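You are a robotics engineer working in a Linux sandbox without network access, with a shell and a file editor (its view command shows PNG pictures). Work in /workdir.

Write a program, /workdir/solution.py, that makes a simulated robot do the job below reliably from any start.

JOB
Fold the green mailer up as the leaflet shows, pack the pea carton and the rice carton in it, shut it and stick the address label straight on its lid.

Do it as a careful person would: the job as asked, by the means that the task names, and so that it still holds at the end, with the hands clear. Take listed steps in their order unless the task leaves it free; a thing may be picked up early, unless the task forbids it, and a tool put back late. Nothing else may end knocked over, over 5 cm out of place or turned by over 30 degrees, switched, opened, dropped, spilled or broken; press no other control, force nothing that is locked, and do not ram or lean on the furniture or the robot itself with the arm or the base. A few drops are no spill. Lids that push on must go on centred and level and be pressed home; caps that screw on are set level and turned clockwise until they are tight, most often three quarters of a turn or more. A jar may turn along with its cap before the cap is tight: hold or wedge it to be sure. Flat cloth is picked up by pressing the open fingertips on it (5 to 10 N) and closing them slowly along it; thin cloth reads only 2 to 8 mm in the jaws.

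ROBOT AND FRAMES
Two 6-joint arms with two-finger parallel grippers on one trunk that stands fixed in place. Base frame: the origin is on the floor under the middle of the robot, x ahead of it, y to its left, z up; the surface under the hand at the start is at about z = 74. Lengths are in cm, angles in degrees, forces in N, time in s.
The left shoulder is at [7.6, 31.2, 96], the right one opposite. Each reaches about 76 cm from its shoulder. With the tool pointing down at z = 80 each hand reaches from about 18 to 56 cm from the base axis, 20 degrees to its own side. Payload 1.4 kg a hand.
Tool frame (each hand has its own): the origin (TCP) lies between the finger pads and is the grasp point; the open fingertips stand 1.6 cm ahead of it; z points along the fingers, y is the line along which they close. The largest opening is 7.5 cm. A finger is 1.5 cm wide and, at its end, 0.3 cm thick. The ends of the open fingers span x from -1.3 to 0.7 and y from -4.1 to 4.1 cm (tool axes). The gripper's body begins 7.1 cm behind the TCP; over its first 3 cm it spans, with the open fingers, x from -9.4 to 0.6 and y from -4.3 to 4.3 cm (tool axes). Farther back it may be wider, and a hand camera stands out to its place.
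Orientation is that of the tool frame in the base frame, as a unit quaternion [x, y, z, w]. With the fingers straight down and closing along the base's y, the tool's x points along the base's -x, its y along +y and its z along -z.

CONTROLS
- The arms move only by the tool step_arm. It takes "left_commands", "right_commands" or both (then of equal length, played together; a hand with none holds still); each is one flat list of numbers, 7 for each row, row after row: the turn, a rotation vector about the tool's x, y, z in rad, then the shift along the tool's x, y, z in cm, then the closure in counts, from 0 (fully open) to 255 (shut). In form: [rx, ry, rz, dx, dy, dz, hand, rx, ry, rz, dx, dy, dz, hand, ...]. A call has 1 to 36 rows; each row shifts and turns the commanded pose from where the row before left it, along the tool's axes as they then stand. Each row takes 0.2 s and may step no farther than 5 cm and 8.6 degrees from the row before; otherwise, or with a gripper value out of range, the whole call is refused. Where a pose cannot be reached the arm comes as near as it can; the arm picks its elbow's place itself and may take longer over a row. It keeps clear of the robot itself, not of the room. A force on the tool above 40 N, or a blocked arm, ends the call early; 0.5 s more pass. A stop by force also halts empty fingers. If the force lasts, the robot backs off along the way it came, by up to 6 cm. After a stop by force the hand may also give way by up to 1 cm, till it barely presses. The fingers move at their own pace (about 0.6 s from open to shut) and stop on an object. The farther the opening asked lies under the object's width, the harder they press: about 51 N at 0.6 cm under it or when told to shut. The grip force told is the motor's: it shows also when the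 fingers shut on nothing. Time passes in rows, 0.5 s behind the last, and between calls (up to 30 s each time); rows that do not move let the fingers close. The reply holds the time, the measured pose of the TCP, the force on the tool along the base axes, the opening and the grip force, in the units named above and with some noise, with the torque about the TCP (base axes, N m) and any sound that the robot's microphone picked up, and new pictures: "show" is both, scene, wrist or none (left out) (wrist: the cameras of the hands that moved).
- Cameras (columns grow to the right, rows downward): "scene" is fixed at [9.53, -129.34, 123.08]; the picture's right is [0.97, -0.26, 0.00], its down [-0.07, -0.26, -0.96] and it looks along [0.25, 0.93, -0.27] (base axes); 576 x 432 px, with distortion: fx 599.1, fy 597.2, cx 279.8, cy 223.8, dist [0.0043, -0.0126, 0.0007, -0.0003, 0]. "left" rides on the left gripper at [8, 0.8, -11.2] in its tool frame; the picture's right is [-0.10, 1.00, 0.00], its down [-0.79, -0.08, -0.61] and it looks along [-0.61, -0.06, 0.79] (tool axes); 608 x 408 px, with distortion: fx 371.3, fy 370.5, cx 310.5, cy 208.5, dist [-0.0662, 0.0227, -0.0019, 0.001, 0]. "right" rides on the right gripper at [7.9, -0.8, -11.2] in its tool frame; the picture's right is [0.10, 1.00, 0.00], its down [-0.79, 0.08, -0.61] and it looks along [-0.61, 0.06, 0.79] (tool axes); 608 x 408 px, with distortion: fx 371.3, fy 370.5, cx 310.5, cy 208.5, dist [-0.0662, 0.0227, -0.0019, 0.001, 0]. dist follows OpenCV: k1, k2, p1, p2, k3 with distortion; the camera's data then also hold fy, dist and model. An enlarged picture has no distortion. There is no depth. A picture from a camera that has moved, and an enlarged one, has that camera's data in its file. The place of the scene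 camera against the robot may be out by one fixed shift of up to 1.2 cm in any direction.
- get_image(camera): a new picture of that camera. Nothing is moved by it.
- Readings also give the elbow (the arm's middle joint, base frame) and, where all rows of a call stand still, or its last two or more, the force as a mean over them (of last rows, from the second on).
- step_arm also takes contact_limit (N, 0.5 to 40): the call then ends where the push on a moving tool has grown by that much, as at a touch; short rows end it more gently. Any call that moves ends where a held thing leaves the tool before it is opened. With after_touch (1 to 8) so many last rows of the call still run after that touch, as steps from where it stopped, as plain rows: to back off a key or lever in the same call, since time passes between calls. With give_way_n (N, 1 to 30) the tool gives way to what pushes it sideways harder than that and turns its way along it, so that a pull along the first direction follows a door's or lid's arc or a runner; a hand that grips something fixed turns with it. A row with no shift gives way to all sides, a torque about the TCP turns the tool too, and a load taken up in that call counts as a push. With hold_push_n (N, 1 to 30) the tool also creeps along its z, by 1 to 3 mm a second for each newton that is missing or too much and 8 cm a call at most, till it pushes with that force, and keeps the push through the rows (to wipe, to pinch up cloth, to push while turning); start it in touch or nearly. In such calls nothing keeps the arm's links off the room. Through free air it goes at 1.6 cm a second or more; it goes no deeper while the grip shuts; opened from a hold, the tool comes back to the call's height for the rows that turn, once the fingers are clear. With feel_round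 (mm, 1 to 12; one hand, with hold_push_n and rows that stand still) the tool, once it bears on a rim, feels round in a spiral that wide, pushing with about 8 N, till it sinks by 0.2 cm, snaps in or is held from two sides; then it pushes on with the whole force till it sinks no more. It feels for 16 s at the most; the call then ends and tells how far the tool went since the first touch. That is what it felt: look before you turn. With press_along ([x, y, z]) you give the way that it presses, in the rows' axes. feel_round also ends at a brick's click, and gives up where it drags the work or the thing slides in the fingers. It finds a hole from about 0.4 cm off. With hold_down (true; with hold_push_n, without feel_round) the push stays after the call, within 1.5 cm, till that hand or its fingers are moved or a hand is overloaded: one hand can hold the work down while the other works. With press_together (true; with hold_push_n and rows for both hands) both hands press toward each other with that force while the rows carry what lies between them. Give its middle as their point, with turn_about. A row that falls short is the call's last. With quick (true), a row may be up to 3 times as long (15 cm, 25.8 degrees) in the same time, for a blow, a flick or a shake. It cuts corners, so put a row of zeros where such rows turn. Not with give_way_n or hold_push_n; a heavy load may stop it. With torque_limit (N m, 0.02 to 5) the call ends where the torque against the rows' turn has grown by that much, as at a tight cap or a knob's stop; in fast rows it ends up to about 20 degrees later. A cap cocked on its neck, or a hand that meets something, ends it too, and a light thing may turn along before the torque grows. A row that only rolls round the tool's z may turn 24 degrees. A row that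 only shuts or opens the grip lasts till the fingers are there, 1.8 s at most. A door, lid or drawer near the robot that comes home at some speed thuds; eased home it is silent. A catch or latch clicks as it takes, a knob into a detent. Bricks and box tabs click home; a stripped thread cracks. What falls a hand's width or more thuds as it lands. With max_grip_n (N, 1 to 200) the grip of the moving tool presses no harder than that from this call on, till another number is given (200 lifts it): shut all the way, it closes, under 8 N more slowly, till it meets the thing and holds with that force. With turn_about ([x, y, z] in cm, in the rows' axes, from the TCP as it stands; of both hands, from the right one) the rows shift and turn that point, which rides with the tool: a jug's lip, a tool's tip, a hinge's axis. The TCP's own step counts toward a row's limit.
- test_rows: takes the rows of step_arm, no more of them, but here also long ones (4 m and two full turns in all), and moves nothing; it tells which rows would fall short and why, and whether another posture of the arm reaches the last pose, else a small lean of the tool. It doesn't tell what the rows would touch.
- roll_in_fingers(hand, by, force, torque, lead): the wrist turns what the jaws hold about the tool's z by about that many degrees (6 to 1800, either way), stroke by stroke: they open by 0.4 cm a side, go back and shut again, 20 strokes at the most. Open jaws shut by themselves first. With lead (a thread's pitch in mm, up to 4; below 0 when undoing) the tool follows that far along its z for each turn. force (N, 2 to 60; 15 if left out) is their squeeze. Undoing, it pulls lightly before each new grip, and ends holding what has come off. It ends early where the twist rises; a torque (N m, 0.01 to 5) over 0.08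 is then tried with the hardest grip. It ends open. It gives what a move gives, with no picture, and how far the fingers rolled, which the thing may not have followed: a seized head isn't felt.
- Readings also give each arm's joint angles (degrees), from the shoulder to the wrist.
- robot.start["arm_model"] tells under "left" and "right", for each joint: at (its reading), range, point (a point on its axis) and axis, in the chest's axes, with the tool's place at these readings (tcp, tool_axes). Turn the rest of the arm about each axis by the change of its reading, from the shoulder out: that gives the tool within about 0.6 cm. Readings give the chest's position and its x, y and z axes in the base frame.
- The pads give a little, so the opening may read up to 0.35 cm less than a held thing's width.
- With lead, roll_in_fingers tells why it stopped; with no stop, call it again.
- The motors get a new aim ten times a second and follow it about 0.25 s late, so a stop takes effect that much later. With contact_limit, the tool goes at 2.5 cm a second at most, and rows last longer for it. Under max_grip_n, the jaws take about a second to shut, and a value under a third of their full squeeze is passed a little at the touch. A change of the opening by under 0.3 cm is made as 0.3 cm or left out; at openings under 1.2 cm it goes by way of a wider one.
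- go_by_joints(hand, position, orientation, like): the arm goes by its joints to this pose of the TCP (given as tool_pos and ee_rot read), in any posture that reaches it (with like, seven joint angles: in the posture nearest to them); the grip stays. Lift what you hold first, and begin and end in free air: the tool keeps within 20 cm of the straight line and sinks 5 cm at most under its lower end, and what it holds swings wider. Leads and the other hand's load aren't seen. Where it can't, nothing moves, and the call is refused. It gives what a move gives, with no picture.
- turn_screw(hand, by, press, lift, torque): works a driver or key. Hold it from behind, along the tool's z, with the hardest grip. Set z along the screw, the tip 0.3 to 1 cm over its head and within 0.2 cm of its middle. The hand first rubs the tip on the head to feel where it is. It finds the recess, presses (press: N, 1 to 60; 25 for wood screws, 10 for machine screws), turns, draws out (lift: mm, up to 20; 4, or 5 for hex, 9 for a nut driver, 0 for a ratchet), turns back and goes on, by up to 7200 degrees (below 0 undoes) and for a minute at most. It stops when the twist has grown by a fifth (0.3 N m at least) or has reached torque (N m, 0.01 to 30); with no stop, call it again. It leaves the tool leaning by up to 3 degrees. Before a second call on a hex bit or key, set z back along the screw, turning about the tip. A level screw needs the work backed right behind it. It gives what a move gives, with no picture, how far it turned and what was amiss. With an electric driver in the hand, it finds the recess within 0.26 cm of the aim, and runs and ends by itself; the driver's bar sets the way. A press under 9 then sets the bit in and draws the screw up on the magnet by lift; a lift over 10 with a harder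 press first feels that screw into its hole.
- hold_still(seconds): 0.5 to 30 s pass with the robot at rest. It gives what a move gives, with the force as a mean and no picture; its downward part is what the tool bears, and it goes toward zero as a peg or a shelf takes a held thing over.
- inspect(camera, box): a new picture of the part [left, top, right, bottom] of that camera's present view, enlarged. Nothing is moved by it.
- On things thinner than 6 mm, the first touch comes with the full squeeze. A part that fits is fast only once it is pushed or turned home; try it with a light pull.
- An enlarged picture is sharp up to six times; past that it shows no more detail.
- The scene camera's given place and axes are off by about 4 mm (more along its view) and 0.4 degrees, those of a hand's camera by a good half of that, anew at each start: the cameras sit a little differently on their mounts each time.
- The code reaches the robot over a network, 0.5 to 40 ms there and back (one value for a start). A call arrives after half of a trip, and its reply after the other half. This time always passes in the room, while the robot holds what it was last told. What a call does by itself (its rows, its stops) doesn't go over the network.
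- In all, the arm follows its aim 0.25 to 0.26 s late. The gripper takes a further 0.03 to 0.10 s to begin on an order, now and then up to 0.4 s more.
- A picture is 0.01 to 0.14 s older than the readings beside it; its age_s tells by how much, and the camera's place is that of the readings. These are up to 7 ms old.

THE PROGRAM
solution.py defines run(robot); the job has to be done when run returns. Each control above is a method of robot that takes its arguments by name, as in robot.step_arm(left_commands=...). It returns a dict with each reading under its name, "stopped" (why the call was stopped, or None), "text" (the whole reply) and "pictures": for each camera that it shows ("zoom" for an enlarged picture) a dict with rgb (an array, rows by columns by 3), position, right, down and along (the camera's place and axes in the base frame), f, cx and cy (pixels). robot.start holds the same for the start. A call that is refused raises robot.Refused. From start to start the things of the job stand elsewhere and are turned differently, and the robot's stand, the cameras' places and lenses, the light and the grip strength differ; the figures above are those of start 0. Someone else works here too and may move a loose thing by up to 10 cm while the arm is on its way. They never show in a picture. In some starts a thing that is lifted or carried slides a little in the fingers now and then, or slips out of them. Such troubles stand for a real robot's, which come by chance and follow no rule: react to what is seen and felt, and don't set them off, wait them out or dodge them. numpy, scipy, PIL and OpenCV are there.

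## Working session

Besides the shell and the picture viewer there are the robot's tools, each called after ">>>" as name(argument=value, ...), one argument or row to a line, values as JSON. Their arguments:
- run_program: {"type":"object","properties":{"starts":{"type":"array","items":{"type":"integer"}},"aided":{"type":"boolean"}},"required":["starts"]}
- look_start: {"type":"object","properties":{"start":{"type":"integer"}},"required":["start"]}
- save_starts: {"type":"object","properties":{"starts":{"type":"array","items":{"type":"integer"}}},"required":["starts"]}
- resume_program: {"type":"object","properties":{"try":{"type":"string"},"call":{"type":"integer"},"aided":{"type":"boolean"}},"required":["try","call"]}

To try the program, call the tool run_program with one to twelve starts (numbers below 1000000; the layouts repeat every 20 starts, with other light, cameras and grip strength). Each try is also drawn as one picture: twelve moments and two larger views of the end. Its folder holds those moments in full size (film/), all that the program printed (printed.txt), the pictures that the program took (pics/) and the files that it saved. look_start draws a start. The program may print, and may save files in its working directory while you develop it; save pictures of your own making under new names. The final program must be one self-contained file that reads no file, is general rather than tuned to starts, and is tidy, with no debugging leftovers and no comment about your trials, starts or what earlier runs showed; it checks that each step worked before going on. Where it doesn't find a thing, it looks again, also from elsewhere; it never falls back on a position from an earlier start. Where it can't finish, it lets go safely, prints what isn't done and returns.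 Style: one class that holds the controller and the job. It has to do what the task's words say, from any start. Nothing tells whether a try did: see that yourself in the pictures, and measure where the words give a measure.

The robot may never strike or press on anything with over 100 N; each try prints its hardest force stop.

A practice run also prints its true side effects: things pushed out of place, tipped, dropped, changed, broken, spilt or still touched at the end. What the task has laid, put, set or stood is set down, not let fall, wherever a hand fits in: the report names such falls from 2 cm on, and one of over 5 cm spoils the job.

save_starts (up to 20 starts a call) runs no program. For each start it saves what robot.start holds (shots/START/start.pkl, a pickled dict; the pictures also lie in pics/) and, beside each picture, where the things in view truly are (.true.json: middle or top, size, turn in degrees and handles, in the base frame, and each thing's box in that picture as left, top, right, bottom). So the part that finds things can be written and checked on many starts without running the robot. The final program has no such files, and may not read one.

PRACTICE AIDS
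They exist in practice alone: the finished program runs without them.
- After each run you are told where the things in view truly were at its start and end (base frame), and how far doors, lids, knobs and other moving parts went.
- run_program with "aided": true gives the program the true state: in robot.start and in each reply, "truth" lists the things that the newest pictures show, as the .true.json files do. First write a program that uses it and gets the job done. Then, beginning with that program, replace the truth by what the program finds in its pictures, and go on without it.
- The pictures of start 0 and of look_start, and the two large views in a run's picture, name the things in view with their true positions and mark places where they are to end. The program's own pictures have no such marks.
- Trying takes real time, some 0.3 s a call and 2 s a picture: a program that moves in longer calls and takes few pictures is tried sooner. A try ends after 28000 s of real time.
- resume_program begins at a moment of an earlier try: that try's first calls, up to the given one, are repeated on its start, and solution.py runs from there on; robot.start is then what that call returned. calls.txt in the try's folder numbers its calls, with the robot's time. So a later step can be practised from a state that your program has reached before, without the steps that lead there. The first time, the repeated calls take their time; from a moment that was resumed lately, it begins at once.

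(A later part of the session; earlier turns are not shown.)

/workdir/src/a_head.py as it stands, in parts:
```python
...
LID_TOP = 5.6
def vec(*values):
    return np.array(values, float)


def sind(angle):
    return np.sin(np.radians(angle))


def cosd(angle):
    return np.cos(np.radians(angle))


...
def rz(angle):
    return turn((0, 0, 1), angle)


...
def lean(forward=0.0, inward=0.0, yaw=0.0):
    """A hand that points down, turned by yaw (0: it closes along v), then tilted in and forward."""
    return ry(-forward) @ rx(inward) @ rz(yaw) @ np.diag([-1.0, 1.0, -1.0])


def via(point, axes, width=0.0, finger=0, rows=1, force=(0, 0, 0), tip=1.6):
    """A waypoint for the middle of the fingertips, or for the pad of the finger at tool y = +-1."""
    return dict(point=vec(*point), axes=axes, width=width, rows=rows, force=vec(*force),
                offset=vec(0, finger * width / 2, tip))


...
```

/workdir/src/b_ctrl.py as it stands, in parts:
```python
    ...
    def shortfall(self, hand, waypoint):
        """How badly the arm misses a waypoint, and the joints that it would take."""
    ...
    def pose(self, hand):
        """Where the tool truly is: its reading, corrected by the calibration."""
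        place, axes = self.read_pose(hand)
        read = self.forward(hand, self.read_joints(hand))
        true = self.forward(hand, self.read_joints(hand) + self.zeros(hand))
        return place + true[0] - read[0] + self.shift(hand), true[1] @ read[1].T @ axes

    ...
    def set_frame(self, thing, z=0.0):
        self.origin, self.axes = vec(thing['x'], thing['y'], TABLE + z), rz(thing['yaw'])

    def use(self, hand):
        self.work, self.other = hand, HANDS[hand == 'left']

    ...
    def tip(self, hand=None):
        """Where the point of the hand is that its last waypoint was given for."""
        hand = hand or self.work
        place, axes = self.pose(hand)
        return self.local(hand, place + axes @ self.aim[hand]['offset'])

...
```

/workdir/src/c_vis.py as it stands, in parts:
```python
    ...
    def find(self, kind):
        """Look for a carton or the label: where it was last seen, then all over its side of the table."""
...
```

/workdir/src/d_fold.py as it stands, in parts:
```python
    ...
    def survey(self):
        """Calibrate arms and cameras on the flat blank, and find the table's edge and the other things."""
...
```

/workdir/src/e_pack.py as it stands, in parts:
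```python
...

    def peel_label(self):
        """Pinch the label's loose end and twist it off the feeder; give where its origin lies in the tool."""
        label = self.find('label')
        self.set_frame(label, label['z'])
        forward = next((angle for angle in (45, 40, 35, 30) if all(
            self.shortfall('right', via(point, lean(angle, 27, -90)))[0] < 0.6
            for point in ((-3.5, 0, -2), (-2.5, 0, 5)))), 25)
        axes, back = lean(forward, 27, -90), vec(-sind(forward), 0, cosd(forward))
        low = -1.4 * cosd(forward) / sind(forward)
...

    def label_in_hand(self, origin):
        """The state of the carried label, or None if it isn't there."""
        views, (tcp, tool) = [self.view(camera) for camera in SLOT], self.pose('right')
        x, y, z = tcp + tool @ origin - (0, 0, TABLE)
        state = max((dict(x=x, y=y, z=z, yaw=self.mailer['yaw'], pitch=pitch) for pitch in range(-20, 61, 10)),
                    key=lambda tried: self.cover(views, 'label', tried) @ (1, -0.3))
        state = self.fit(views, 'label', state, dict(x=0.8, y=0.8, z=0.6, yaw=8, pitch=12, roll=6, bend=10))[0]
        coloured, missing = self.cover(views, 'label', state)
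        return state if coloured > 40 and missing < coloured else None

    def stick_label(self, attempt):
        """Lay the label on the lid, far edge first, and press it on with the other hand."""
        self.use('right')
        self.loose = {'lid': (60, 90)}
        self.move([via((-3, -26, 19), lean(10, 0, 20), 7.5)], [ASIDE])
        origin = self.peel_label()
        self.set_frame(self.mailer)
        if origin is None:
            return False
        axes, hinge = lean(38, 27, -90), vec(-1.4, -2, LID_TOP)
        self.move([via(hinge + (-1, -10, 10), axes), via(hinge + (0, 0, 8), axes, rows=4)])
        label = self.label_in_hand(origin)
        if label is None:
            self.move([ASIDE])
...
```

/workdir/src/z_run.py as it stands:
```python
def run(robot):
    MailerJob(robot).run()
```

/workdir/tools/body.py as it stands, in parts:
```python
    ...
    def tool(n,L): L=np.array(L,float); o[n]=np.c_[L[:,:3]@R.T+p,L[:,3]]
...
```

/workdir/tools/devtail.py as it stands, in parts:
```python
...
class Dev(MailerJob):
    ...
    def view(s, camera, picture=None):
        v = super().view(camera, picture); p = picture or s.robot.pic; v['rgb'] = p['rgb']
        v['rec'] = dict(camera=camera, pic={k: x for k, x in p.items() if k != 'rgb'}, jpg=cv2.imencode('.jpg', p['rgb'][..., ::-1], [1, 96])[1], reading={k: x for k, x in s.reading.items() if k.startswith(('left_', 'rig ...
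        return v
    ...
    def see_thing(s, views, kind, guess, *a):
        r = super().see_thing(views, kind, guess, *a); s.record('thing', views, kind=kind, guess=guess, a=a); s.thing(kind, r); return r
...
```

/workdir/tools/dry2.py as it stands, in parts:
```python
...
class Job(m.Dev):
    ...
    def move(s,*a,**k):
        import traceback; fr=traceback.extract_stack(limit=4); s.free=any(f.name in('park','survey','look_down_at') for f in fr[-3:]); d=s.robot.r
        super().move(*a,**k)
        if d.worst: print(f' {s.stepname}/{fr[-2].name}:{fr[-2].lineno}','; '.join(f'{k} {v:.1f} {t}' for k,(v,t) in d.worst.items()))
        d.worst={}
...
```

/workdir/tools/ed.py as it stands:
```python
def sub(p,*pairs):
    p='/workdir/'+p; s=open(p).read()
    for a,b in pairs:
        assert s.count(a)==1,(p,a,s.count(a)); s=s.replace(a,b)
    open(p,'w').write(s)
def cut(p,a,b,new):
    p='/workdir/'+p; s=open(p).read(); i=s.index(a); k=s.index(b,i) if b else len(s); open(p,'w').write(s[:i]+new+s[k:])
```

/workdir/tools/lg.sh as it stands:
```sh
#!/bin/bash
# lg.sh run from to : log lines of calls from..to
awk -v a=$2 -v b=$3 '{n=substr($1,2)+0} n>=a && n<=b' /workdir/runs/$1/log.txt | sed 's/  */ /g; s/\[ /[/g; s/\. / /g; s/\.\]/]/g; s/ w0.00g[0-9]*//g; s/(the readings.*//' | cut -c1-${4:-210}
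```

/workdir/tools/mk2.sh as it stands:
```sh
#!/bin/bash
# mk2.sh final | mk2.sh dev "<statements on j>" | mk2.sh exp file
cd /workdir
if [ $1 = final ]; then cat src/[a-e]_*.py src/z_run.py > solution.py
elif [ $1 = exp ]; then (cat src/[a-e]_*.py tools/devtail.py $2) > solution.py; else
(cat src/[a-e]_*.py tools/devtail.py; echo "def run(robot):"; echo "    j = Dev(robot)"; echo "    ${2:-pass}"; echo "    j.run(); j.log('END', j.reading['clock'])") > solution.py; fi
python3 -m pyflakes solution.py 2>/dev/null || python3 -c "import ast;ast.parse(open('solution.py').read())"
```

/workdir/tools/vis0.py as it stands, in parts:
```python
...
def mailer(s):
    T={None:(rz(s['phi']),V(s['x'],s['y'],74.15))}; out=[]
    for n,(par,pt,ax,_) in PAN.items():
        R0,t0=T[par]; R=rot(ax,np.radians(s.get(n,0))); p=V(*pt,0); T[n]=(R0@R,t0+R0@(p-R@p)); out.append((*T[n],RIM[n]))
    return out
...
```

>>> run_program(
  starts=[111,106,110,118],
  aided=true,
)

```text
start 111: the program ran to its end; ended at 59 s after 60 calls; force stops 0; side effects: parcel label is still touched; picture: runs/080_start111/film.png
truly, at the start (base frame, cm): green mailer middle [47.0, -12.1, 74.1], turned -62.0 degrees; pea carton middle [47.8, 35.8, 76.3], turned -155.0 degrees; green mailer inside top [47.4, -11.9, 74.3], turned -62.0 degrees; rice carton middle [51.9, 25.6, 76.3], turned -162.0 degrees; address label middle [39.5, -47.9, 82.4], turned -90.0 degrees; green mailer front wall middle [39.3, -16.2, 74.1], turned to 0.0 degrees (shut 90.0, open 0.0); green mailer left front ear middle [33.4, -4.9, 74.1], turned to -0.0 degrees (shut 90.0, open 0.0); green mailer left inner wall middle [38.3, 4.6, 74.1], turned to 0.0 degrees (shut 90.0, open 0.0); green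 mailer left wall top middle [39.6, 2.0, 74.1], turned to 0.0 degrees (shut 90.0, open 0.0); green mailer left outer wall middle [41.0, -0.6, 74.1], turned to 0.0 degrees (shut 90.0, open 0.0); green mailer right front ear middle [45.2, -27.4, 74.1], turned to -0.0 degrees (shut 90.0, open 0.0); green mailer left back ear middle [48.8, 3.2, 74.1], turned to 0.0 degrees (shut 90.0, open 0.0); green mailer right outer wall middle [53.1, -23.6, 74.1], turned to 0.0 degrees (shut 90.0, open 0.0); green mailer right wall top middle [54.4, -26.3, 74.1], turned to 0.0 degrees (shut 90.0, open 0.0); green mailer back wall middle [54.8, -8.0, 74.1], turned to -0.0 degrees (shut 90.0, open 0.0); green mailer right inner wall middle [55.8, -28.9, 74.1], turned to 0.0 degrees (shut 90.0, open 0.0)
truly, at the end (base frame, cm): green mailer middle [47.0, -12.1, 74.1], turned -62.0 degrees; pea carton middle [47.8, 35.8, 76.3], turned -155.0 degrees; green mailer inside top [47.4, -11.9, 74.3], turned -62.0 degrees; rice carton middle [51.9, 25.6, 76.3], turned -162.0 degrees; address label middle [37.9, -48.3, 87.7], turned -87.0 degrees; label feeder middle [43.2, -47.9, 78.6], turned -89.0 degrees; parcel label board middle [48.1, -47.8, 75.9], turned -90.0 degrees; parcel goods board middle [49.8, 30.7, 75.9], turned -158.0 degrees; green mailer right front ear middle [45.2, -27.4, 74.1], turned to -0.0 degrees (shut 90.0, open 0.0); green mailer right inner wall middle [55.8, -28.9, 74.1], turned to 0.0 degrees (shut 90.0, open 0.0); green mailer right wall top middle [54.4, -26.3, 74.1], turned to 0.0 degrees (shut 90.0, open 0.0); green mailer right outer wall middle [53.1, -23.6, 74.1], turned to 0.0 degrees (shut 90.0, open 0.0); green mailer left inner wall middle [38.3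, 4.6, 74.1], turned to 0.0 degrees (shut 90.0, open 0.0); green mailer front wall middle [39.3, -16.2, 74.1], turned to 0.0 degrees (shut 90.0, open 0.0); green mailer left lid wing middle [57.5, 5.9, 74.1], turned to 0.0 degrees (shut 90.0, open 0.0); green mailer left back ear middle [48.8, 3.2, 74.1], turned to 0.0 degrees (shut 90.0, open 0.0)
truly, parts that move: green mailer front wall turns from 90 (shut) to 0 (open) degrees: 0 at the start, 0 to 0 on the way, 0 at the end; green mailer left front ear turns from 90 (shut) to 0 (open) degrees: -0 at the start, -0 to -0 on the way, -0 at the end; green mailer left inner wall turns from 90 (shut) to 0 (open) degrees: 0 at the start, 0 to 0 on the way, 0 at the end; green mailer left wall top turns from 90 (shut) to 0 (open) degrees: 0 at the start, 0 to 0 on the way, 0 at the end; green mailer left outer wall turns from 90 (shut) to 0 (open) degrees: 0 at the start, 0 to 0 on the way, 0 at the end; green mailer right front ear turns from 90 (shut) to 0 (open) degrees: -0 at the start, -0 to -0 on the way, -0 at the end; green mailer left back ear turns from 90 (shut) to 0 (open) degrees: 0 at the start, 0 to 0 on the way, 0 at the end; green mailer right outer wall turns from 90 (shut) to 0 (open) degrees: 0 at the start, 0 to 0 on the way, 0 at the end
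roll stuck
twist-10 FREE

start 106: the program ran to its end; ended at 87 s after 70 calls; force stops 0; side effects: none; picture: runs/080_start106/film.png
truly, at the start (base frame, cm): green mailer middle [38.0, 4.1, 74.1], turned -94.0 degrees; pea carton middle [44.1, 50.2, 76.3], turned -154.0 degrees; green mailer inside top [38.4, 4.1, 74.3], turned -94.0 degrees; rice carton middle [48.4, 40.1, 76.3], turned -161.0 degrees; address label middle [34.8, -32.7, 82.4], turned -98.0 degrees; label feeder middle [38.5, -33.3, 78.6], turned -98.0 degrees; green mailer left front ear middle [30.3, 17.4, 74.1], turned to -0.0 degrees (shut 90.0, open 0.0); green mailer left inner wall middle [39.4, 23.0, 74.1], turned to 0.0 degrees (shut 90.0, open 0.0); green mailer left wall top middle [39.2, 20.0, 74.1], turned to 0.0 degrees (shut 90.0, open 0.0); green mailer left outer wall middle [39.0, 17.1, 74.1], turned to 0.0 degrees (shut 90.0, open 0.0); parcel label board middle [43.3, -34.0, 75.9], turned -98.0 degrees; green mailer left back ear middle [47.6, 16.1, 74.1], turned to 0.0 degrees (shut 90.0, open 0.0); green mailer front wall middle [29.2, 4.8, 74.1], turned to 0.0 degrees (shut 90.0, open 0.0); parcel goods board middle [46.3, 45.1, 75.9], turned -157.0 degrees; green mailer back wall middle [46.8, 3.4, 74.1], turned to -0.0 degrees (shut 90.0, open 0.0); green mailer left lid wing middle [56.4, 13.8, 74.1], turned to 0.0 degrees (shut 90.0, open 0.0)
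truly, at the end (base frame, cm): green mailer middle [38.0, 4.1, 74.1], turned -94.0 degrees; pea carton middle [44.1, 50.2, 76.3], turned -154.0 degrees; green mailer inside top [38.4, 4.1, 74.3], turned -94.0 degrees; rice carton middle [48.4, 40.1, 76.3], turned -161.0 degrees; address label middle [34.1, -32.6, 82.5], turned -95.0 degrees; label feeder middle [37.7, -33.5, 78.6], turned -102.0 degrees; parcel goods board middle [46.3, 45.1, 75.9], turned -157.0 degrees; parcel label board middle [42.7, -34.3, 75.9], turned -100.0 degrees; green mailer right inner wall middle [36.5, -14.8, 74.1], turned to 0.0 degrees (shut 90.0, open 0.0); green mailer left inner wall middle [39.4, 23.0, 74.1], turned to 0.0 degrees (shut 90.0, open 0.0); green mailer right wall top middle [36.8, -11.8, 74.1], turned to 0.0 degrees (shut 90.0, open 0.0); green mailer right front ear middle [28.4, -7.9, 74.1], turned to -0.0 degrees (shut 90.0, open 0.0); green mailer left wall top middle [39.2, 20.0, 74.1], turned to 0.0 degrees (shut 90.0, open 0.0); green mailer right outer wall middle [37.0, -8.9, 74.1], turned to 0.0 degrees (shut 90.0, open 0.0); green mailer left outer wall middle [39.0, 17.1, 74.1], turned to 0.0 degrees (shut 90.0, open 0.0); green mailer left back ear middle [47.6, 16.1, 74.1], turned to 0.0 degrees (shut 90.0, open 0.0)
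truly, parts that move: green mailer left front ear turns from 90 (shut) to 0 (open) degrees: -0 at the start, -0 to -0 on the way, -0 at the end; green mailer left inner wall turns from 90 (shut) to 0 (open) degrees: 0 at the start, 0 to 0 on the way, 0 at the end; green mailer left wall top turns from 90 (shut) to 0 (open) degrees: 0 at the start, 0 to 0 on the way, 0 at the end; green mailer left outer wall turns from 90 (shut) to 0 (open) degrees: 0 at the start, 0 to 0 on the way, 0 at the end; green mailer left back ear turns from 90 (shut) to 0 (open) degrees: 0 at the start, 0 to 0 on the way, 0 at the end; green mailer front wall turns from 90 (shut) to 0 (open) degrees: 0 at the start, 0 to 0 on the way, 0 at the end; green mailer back wall turns from 90 (shut) to 0 (open) degrees: -0 at the start, -0 to -0 on the way, -0 at the end; green mailer left lid wing turns from 90 (shut) to 0 (open) degrees: 0 at the start, 0 to 0 on the way, 0 at the end
yaw stuck
twist-10 stuck
twist-19 stuck
twist19 stuck

start 110: the program ran to its end; ended at 53 s after 55 calls; force stops 0; side effects: parcel label is still touched; picture: runs/080_start110/film.png
truly, at the start (base frame, cm): green mailer middle [40.4, -1.9, 74.1], turned -114.0 degrees; pea carton middle [37.6, 34.1, 76.3], turned -84.0 degrees; green mailer inside top [40.8, -2.1, 74.3], turned -114.0 degrees; rice carton middle [48.6, 34.7, 76.3], turned -91.0 degrees; address label middle [40.6, -35.3, 82.4], turned -80.0 degrees; green mailer right front ear middle [27.4, -10.1, 74.1], turned to -0.0 degrees (shut 90.0, open 0.0); green mailer right outer wall middle [35.2, -13.9, 74.1], turned to 0.0 degrees (shut 90.0, open 0.0); green mailer right wall top middle [34.0, -16.6,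 74.1], turned to 0.0 degrees (shut 90.0, open 0.0); green mailer right inner wall middle [32.9, -19.3, 74.1], turned to 0.0 degrees (shut 90.0, open 0.0); green mailer front wall middle [32.4, 1.6, 74.1], turned to 0.0 degrees (shut 90.0, open 0.0); green mailer right back ear middle [43.3, -17.1, 74.1], turned to 0.0 degrees (shut 90.0, open 0.0); green mailer back wall middle [48.5, -5.5, 74.1], turned to -0.0 degrees (shut 90.0, open 0.0); green mailer left front ear middle [37.5, 13.2, 74.1], turned to -0.0 degrees (shut 90.0, open 0.0); green mailer right lid wing middle [52.2, -19.2, 74.1], turned to 0.0 degrees (shut 90.0, open 0.0); green mailer left outer wall middle [45.6, 10.0, 74.1], turned to 0.0 degrees (shut 90.0, open 0.0); green mailer lid middle [56.4, -8.9, 74.1], turned to -0.0 degrees (shut 90.0, open 0.0)
truly, at the end (base frame, cm): green mailer middle [40.4, -1.9, 74.1], turned -114.0 degrees; pea carton middle [37.6, 34.1, 76.3], turned -84.0 degrees; rice carton middle [48.6, 34.7, 76.3], turned -91.0 degrees; address label middle [38.8, -36.0, 87.8], turned -79.0 degrees; label feeder middle [44.3, -34.7, 78.6], turned -80.0 degrees; parcel label board middle [49.1, -33.9, 75.9], turned -80.0 degrees; parcel goods board middle [43.1, 34.4, 75.9], turned -87.0 degrees; green mailer right inner wall middle [32.9, -19.3, 74.1], turned to 0.0 degrees (shut 90.0, open 0.0); green mailer right lid wing middle [52.2, -19.2, 74.1], turned to 0.0 degrees (shut 90.0, open 0.0); green mailer left front ear middle [37.5, 13.2, 74.1], turned to -0.0 degrees (shut 90.0, open 0.0); green mailer left inner wall middle [48.0, 15.4, 74.1], turned to 0.0 degrees (shut 90.0, open 0.0); green mailer left wall top middle [46.8, 12.7, 74.1], turned to 0.0 degrees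 (shut 90.0, open 0.0); green mailer right front ear middle [27.4, -10.1, 74.1], turned to -0.0 degrees (shut 90.0, open 0.0); green mailer left outer wall middle [45.6, 10.0, 74.1], turned to 0.0 degrees (shut 90.0, open 0.0); green mailer back wall middle [48.5, -5.5, 74.1], turned to -0.0 degrees (shut 90.0, open 0.0); green mailer front wall middle [32.4, 1.6, 74.1], turned to 0.0 degrees (shut 90.0, open 0.0)
truly, parts that move: green mailer right front ear turns from 90 (shut) to 0 (open) degrees: -0 at the start, -0 to -0 on the way, -0 at the end; green mailer right outer wall turns from 90 (shut) to 0 (open) degrees: 0 at the start, 0 to 0 on the way, 0 at the end; green mailer right wall top turns from 90 (shut) to 0 (open) degrees: 0 at the start, 0 to 0 on the way, 0 at the end; green mailer right inner wall turns from 90 (shut) to 0 (open) degrees: 0 at the start, 0 to 0 on the way, 0 at the end; green mailer front wall turns from 90 (shut) to 0 (open) degrees: 0 at the start, 0 to 0 on the way, 0 at the end; green mailer right back ear turns from 90 (shut) to 0 (open) degrees: 0 at the start, 0 to 0 on the way, 0 at the end; green mailer back wall turns from 90 (shut) to 0 (open) degrees: -0 at the start, -0 to -0 on the way, -0 at the end; green mailer left front ear turns from 90 (shut) to 0 (open) degrees: -0 at the start, -0 to -0 on the way, -0 at the end
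twist FREE

start 118: the program ran to its end; ended at 62 s after 57 calls; force stops 0; side effects: parcel label is still touched; picture: runs/080_start118/film.png
truly, at the start (base frame, cm): green mailer middle [36.2, 0.7, 74.1], turned -134.0 degrees; pea carton middle [40.9, 46.4, 76.3], turned 170.0 degrees; green mailer inside top [36.5, 0.5, 74.3], turned -134.0 degrees; rice carton middle [38.4, 35.7, 76.3], turned 163.0 degrees; address label middle [31.6, -37.1, 82.4], turned -79.0 degrees; label feeder middle [35.2, -36.4, 78.6], turned -79.0 degrees; green mailer left front ear middle [38.9, 15.9, 74.1], turned to -0.0 degrees (shut 90.0, open 0.0); parcel label board middle [40.1, -35.4, 75.9], turned -79.0 degrees; green mailer front wall middle [29.9, 6.9, 74.1], turned to 0.0 degrees (shut 90.0, open 0.0); green mailer left outer wall middle [45.3, 10.1, 74.1], turned to 0.0 degrees (shut 90.0, open 0.0); green mailer left wall top middle [47.4, 12.2, 74.1], turned to 0.0 degrees (shut 90.0, open 0.0); green mailer left inner wall middle [49.4, 14.3, 74.1], turned to 0.0 degrees (shut 90.0, open 0.0); parcel goods board middle [39.6, 41.1, 75.9], turned 167.0 degrees; green mailer right lid wing middle [41.1, -19.5, 74.1], turned to 0.0 degrees (shut 90.0, open 0.0); green mailer left back ear middle [51.3, 3.8, 74.1], turned to 0.0 degrees (shut 90.0, open 0.0); green mailer right front ear middle [21.1, -2.3, 74.1], turned to -0.0 degrees (shut 90.0, open 0.0)
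truly, at the end (base frame, cm): green mailer middle [36.2, 0.7, 74.1], turned -134.0 degrees; pea carton middle [40.9, 46.4, 76.3], turned 170.0 degrees; green mailer inside top [36.5, 0.5, 74.3], turned -134.0 degrees; rice carton middle [38.4, 35.7, 76.3], turned 163.0 degrees; address label middle [30.3, -37.6, 90.5], turned -76.0 degrees; label feeder middle [35.3, -36.4, 78.6], turned -79.0 degrees; parcel label board middle [40.1, -35.4, 75.9], turned -79.0 degrees; parcel goods board middle [39.6, 41.1, 75.9], turned 167.0 degrees; green mailer right lid wing middle [41.1, -19.5, 74.1], turned to 0.0 degrees (shut 90.0, open 0.0); green mailer right back ear middle [33.6, -14.4, 74.1], turned to 0.0 degrees (shut 90.0, open 0.0); green mailer right inner wall middle [23.0, -12.8, 74.1], turned to 0.0 degrees (shut 90.0, open 0.0); green mailer left front ear middle [38.9, 15.9, 74.1], turned to -0.0 degrees (shut 90.0, open 0.0); green mailer right wall top middle [25.1, -10.7, 74.1], turned to 0.0 degrees (shut 90.0, open 0.0); green mailer right outer wall middle [27.2, -8.6, 74.1], turned to 0.0 degrees (shut 90.0, open 0.0); green mailer left inner wall middle [49.4, 14.3, 74.1], turned to 0.0 degrees (shut 90.0, open 0.0); green mailer front wall middle [29.9, 6.9, 74.1], turned to 0.0 degrees (shut 90.0, open 0.0)
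truly, parts that move: green mailer left front ear turns from 90 (shut) to 0 (open) degrees: -0 at the start, -0 to -0 on the way, -0 at the end; green mailer front wall turns from 90 (shut) to 0 (open) degrees: 0 at the start, 0 to 0 on the way, 0 at the end; green mailer left outer wall turns from 90 (shut) to 0 (open) degrees: 0 at the start, 0 to 0 on the way, 0 at the end; green mailer left wall top turns from 90 (shut) to 0 (open) degrees: 0 at the start, 0 to 0 on the way, 0 at the end; green mailer left inner wall turns from 90 (shut) to 0 (open) degrees: 0 at the start, 0 to 0 on the way, 0 at the end; green mailer right lid wing turns from 90 (shut) to 0 (open) degrees: 0 at the start, 0 to 0 on the way, 0 at the end; green mailer left back ear turns from 90 (shut) to 0 (open) degrees: 0 at the start, 0 to 0 on the way, 0 at the end; green mailer right front ear turns from 90 (shut) to 0 (open) degrees: -0 at the start, -0 to -0 on the way, -0 at the end
roll FREE
```

```bash
cd /workdir; for s in 111 106 110 118; do echo == $s; tools/lg.sh 080_start$s 40 62 130 | grep -v "look_down\|THING" | sed 's/ snd ..//' | paste - - | cut -c1-190; done
```

```text
== 111
[40] pinch R[-0.6 -3.2 0.7] d[0.1 0 -0 ] F[-1 1 2] w0.01g55 a0	[41] TR pinch -3.3 0 ([39.5, -47.9, 83.5], -90.0, 0) T [-0.15, 0.03, -0.03]
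[42] run R[-0.5 -3.2 0.8] d[0.1 -0 0 ] F[0 -4 -1] w0.01g55 a0	[43] TR roll -4 ([39.5, -47.9, 83.6], -90.0, 0) T [0.01, -0.04, 0.06]
[44] run R[-0.5 -3.2 0.9] d[0.1 -0 0 ] F[0 -4 -1] w0.01g55 a0	[45] TR roll -8 ([39.5, -47.9, 83.7], -90.0, 0) T [0.05, -0.03, 0.05]
[46] run R[-0.5 -3.1 1 ] d[0.1 -0 0 ] F[1 -4 -1] w0.01g55 a0	[47] TR roll -12 ([39.5, -47.8, 83.8], -90.0, 0) T [0.03, -0.03, -0.04]
[48] run R[-0.5 -3 1.1] d[0.1 -0.1 -0 ] F[1 -5 0] w0.01g54 a1	[49] TR roll -17 ([39.5, -47.8, 83.9], -90.0, 0) T [0.05, 0.01, 0.04]
[50] run R[-0.5 -2.9 1.2] d[0.1 -0.1 0 ] F[1 -4 -1] w0.01g55 a0	[51] TR roll -23 ([39.5, -47.8, 84.0], -90.0, 0) T [0.03, 0.0, 0.06]
[52] lift R[-0.7 -3.3 0.8] d[-0.1 -0.1 -1.7] F[1 0 -7] w0.01g55 a1	[53] TR lift roll ([39.5, -47.9, 83.5], -89.0, 0) T [-0.22, -0.13, -0.58]
[54] lift R[-0.7 -3.4 0.7] d[-0.1 -0.1 0 ] F[-1 0 2] w0.01g55 a1	[55] twist R[-0.6 -3.1 0.8] d[-0 0.1 0.2] F[0 0 -1] w0.01g56 a3
[56] TR twist -10 ([39.5, -47.9, 83.6], -89.0, 0) T [0.06, 0.08, -0.54]	[57] lift R[-0.5 -3.3 2.5] d[0 -0.1 0 ] F[0 0 -2] w0.01g55 a0
[58] TR lift twist-10 ([39.9, -48.1, 84.4], -92.0, 18) T [-0.03, 0.01, 0.0]	[59] lift R[-1.5 -3.3 7.8] d[0.1 -0.1 0.1] F[2 -5 -2] w0.01g55 a0
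[60] TR up ([37.9, -48.3, 87.7], -87.0, 53) T [-0.06, -0.03, 0.0]	
== 106
[40] pinch R[-0.8 -3.2 0.6] d[0 0.1 0 ] F[1 0 2] w0.17g1 a0	[41] TR pinch -3.3 0 ([35.1, -32.7, 83.4], -98.0, 0) T [-0.04, 0.02, -0.01]
[42] run R[-0.7 -3.2 0.7] d[0.2 -0 0.1] F[-2 2 3] a2	[43] TR yaw -4 ([35.1, -32.7, 83.5], -98.0, 0) T [0.04, 0.07, -0.46]
[44] run R[-0.7 -3.1 0.9] d[0.1 0 0.3] F[-1 3 1] a3	[45] TR yaw -8 ([35.1, -32.8, 83.6], -98.0, 0) T [0.06, 0.09, -0.49]
[46] run R[-0.7 -3.1 0.9] d[0.2 0 0.3] F[-1 1 1] a1	[47] TR yaw -12 ([34.8, -32.7, 83.6], -93.0, 0) T [0.06, 0.0, -0.19]
[48] run R[-0.6 -3.1 1 ] d[0.2 0 0.4] F[-1 1 1] a3	[49] TR yaw -17 ([34.8, -32.7, 83.6], -92.0, 0) T [-0.02, 0.05, -0.49]
[50] run R[-0.7 -3 1.1] d[0.2 0.1 0.5] F[-3 1 2] a3	[51] TR yaw -23 ([34.8, -32.7, 83.7], -91.0, 0) T [0.04, -0.06, -0.47]
[52] lift R[-0.9 -3.8 0.9] d[-0.1 -0.7 -1.5] F[5 2 -10] a5	[53] TR lift yaw ([34.2, -32.8, 83.6], -92.0, 0) T [-0.17, -0.05, 0.25]
[54] lift R[-1 -3.7 0.7] d[-0.1 -0.5 0.1] F[-7 -5 8] w0.03g51 a3	[55] twist R[-1 -3.7 0.6] d[-0.2 -0.5 0 ] F[-2 -1 0] a4
[56] TR twist -10 ([34.2, -32.8, 83.5], -92.0, 0) T [0.0, -0.02, -0.64]	[57] lift R[-1.1 -3.8 0.9] d[-0.2 -0.7 -1.5] F[2 1 -9] a5
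[58] TR lift twist-10 ([34.1, -32.8, 83.6], -93.0, 0) T [-0.18, -0.09, 0.32]	[59] lift R[-1.1 -3.7 0.7] d[-0.3 -0.5 0.1] F[-8 -4 9] w0.03g52 a3
[60] twist R[-1.3 -3.4 0.8] d[-0.5 -0.2 0.2] F[-6 -3 2] a4	[61] TR twist -19 ([34.1, -32.7, 83.7], -93.0, 0) T [0.05, 0.04, -0.57]
[62] lift R[-1.2 -3.8 0.8] d[-0.3 -0.6 -1.6] F[3 1 -10] a5	
== 110
[40] pinch R[-0.7 -3.3 0.7] d[0.1 0.1 0.1] F[-1 1 1] w0.01g57 a1	[41] TR pinch -3.3 0 ([40.6, -35.3, 83.4], -80.0, 0) T [0.04, 0.06, 0.15]
[42] run R[-0.7 -3.2 0.6] d[0.1 0.1 -0 ] F[0 0 -2] w0.01g58 a3	[43] TR twist -4 ([40.6, -35.3, 83.4], -80.0, 0) T [0.15, 0.01, -0.44]
[44] run R[-0.7 -3.2 0.9] d[0.1 0.1 0.2] F[0 1 -3] w0.01g57 a4	[45] TR twist -8 ([40.6, -35.2, 83.6], -79.0, 4) T [0.07, -0.03, -0.7]
[46] run R[-0.7 -3.2 1 ] d[0.1 0.1 0.4] F[1 0 -2] w0.01g57 a4	[47] TR twist -12 ([40.6, -35.2, 83.7], -79.0, 5) T [0.09, 0.03, -0.71]
[48] run R[-0.7 -3.1 1 ] d[0 0.2 0.4] F[-1 2 -1] w0.01g57 a4	[49] TR twist -17 ([40.6, -35.1, 83.7], -79.0, 3) T [0.04, -0.06, -0.72]
[50] run R[-0.8 -3 1.1] d[-0.1 0.3 0.5] F[0 0 -2] w0.01g57 a3	[51] TR twist -23 ([40.6, -35.0, 83.8], -79.0, 3) T [0.12, -0.12, -0.69]
[52] lift R[-0.7 -3.2 2.4] d[0.1 0.1 -0 ] F[1 1 -1] w0.01g57 a1	[53] TR lift twist ([40.8, -35.2, 84.4], -83.0, 18) T [-0.06, -0.05, 0.05]
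[54] lift R[-1.7 -3.4 7.8] d[0 -0.1 0.1] F[0 0 -1] w0.01g57 a0	[55] TR up ([38.8, -36.0, 87.8], -79.0, 53) T [-0.02, 0.03, -0.03]
== 118
[41] pinch R[-0.8 -2 0.6] d[0 -0 -0.2] F[-1 0 1] w0.59g0 a1	[42] pinch R[-0.7 -2.1 0.7] d[0.1 -0.1 0 ] F[0 1 3] w0.02g55 a1
[43] TR pinch -2.0 0 ([31.6, -37.0, 83.4], -79.0, 0) T [-0.15, 0.06, -0.05]	[44] run R[-0.6 -2 0.7] d[0.1 0.1 0 ] F[-2 -3 -1] w0.02g55 a1
[45] TR roll -4 ([31.6, -37.0, 83.5], -79.0, 0) T [-0.06, -0.05, 0.04]	[46] run R[-0.6 -2 0.8] d[0.1 0 0.1] F[-1 -3 -2] w0.02g55 a1
[47] TR roll -8 ([31.6, -36.9, 83.7], -79.0, 2) T [0.25, 0.06, 0.04]	[48] run R[-0.5 -2 0.9] d[0.2 -0 0.2] F[-1 -3 0] w0.02g54 a1
[49] TR roll -12 ([31.6, -36.7, 83.9], -78.0, 9) T [0.08, -0.01, -0.01]	[50] run R[-0.5 -1.9 1.2] d[0.2 0 0.4] F[0 -4 1] w0.02g55 a1
[51] TR roll -17 ([31.6, -36.6, 84.1], -79.0, 10) T [0.1, -0.05, 0.0]	[52] run R[-0.4 -1.7 1.5] d[0.3 0.1 0.6] F[-2 -3 3] w0.02g55 a2
[53] TR roll -23 ([31.7, -36.6, 84.4], -80.0, 14) T [0.14, 0.02, 0.14]	[54] lift R[-0.7 -2.2 2.4] d[0 -0.1 -0.1] F[1 0 -1] w0.02g55 a0
[55] TR lift roll ([31.4, -37.2, 85.1], -76.0, 29) T [-0.04, 0.07, -0.05]	[56] lift R[-1.7 -2.3 7.6] d[0 -0.2 -0 ] F[0 1 -3] w0.02g55 a0
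[57] TR up ([30.3, -37.6, 90.5], -76.0, 31) T [-0.03, 0.0, -0.02]	
```

```bash
cd /workdir; python3 - <<'E'
import sys; sys.path.insert(0,'tools')
from ed import *
cut('src/e_pack.py','    def peel_label(self):','    def label_in_hand(','''    def peel_label(self, v):
        """Pinch the label's loose end at v and twist it off the feeder; give where its origin lies in the tool."""
        label = self.find('label')
        self.set_frame(label, label['z'])
        forward = next((angle for angle in (45, 40, 35, 30) if all(
            self.shortfall('right', via(point, lean(angle, 27, -90)))[0] < 0.6
            for point in ((-3.5, v, -2), (-2.5, v, 5)))), 25)
        axes, back = lean(forward, 27, -90), vec(-sind(forward), 0, cosd(forward))
        low = -1.4 * cosd(forward) / sind(forward)
        width = min((1.4 - low) / sind(forward), 7.5)
        self.move([via((-6, v, 10), axes, width, -1), via((-5.5, v, 2), axes, width, -1, 4)])
        seen = self.see_thing([self.view('right')], 'label', label)
        if not seen or np.hypot(seen['x'] - label['x'], seen['y'] - label['y']) > 2:
            self.move([via((-6, v, 10), axes, width, -1)])
            return None
        self.set_frame(seen, seen['z'])
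        self.move([via((-5, v, low), axes, width, -1, 2), via((-1.95, v, low), axes, width, -1, 3),
                   via((-1.75, v, 1), axes, width - 1, -1, 4), via(1.4 * back + (0, v, 0), axes, 0.6, rows=5),
                   via(1.2 * back + (0, v, 0), axes, 0.6, rows=2, force=-back)])
        point = self.tip()
        self.move([via(point, axes, 0.6, rows=2), via(point, axes, rows=7)])
        point, (tcp, tool) = self.tip(), self.pose('right')
        for twist in (-11, -17, -24, 19):
            self.move([via(point + (0, 0, 0.3), axes @ rz(twist), rows=5) for _ in range(2)]
                      + [via(point + (0, 0, 1.8), axes, rows=rows) for rows in (5, 2)])
            if self.tip()[2] - point[2] > 1.2:
                self.move([via(point + (-1, 0, 8), axes)])
                return tool.T @ (self.origin - tcp)
            self.move([via(point, axes, rows=3)])
        self.move([via(point, axes, 2, rows=4), via(point + 5 * back, axes, 2, rows=3), via((-6, v, 10), axes, 2)])
        return None

''')
sub('src/e_pack.py',("origin = self.peel_label()","origin = self.peel_label((-2.2, -3.3)[attempt % 2])"))
E
cat > tools/e_lab2.py <<'E'
def run(robot):
    j = Dev(robot); j.survey(); j.use('right'); j.stepname = 'label'
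    for v in (-2.2, -3.3):
        origin = j.peel_label(v); print('peel', v, origin is not None, j.robot.n)
        if origin is not None: break
    else: return
    j.mailer.update(x=41, y=-3, yaw=0); j.set_frame(j.mailer)
    axes, hinge = lean(38, 27, -90), vec(-1.4, -2, LID_TOP)
    j.move([via(hinge + (-1, -10, 10), axes), via(hinge + (0, -2, 8), axes, rows=4)])
    print(j.label_in_hand(origin))
E
tools/mk2.sh exp tools/e_lab2.py
```

```text
(no output)
```

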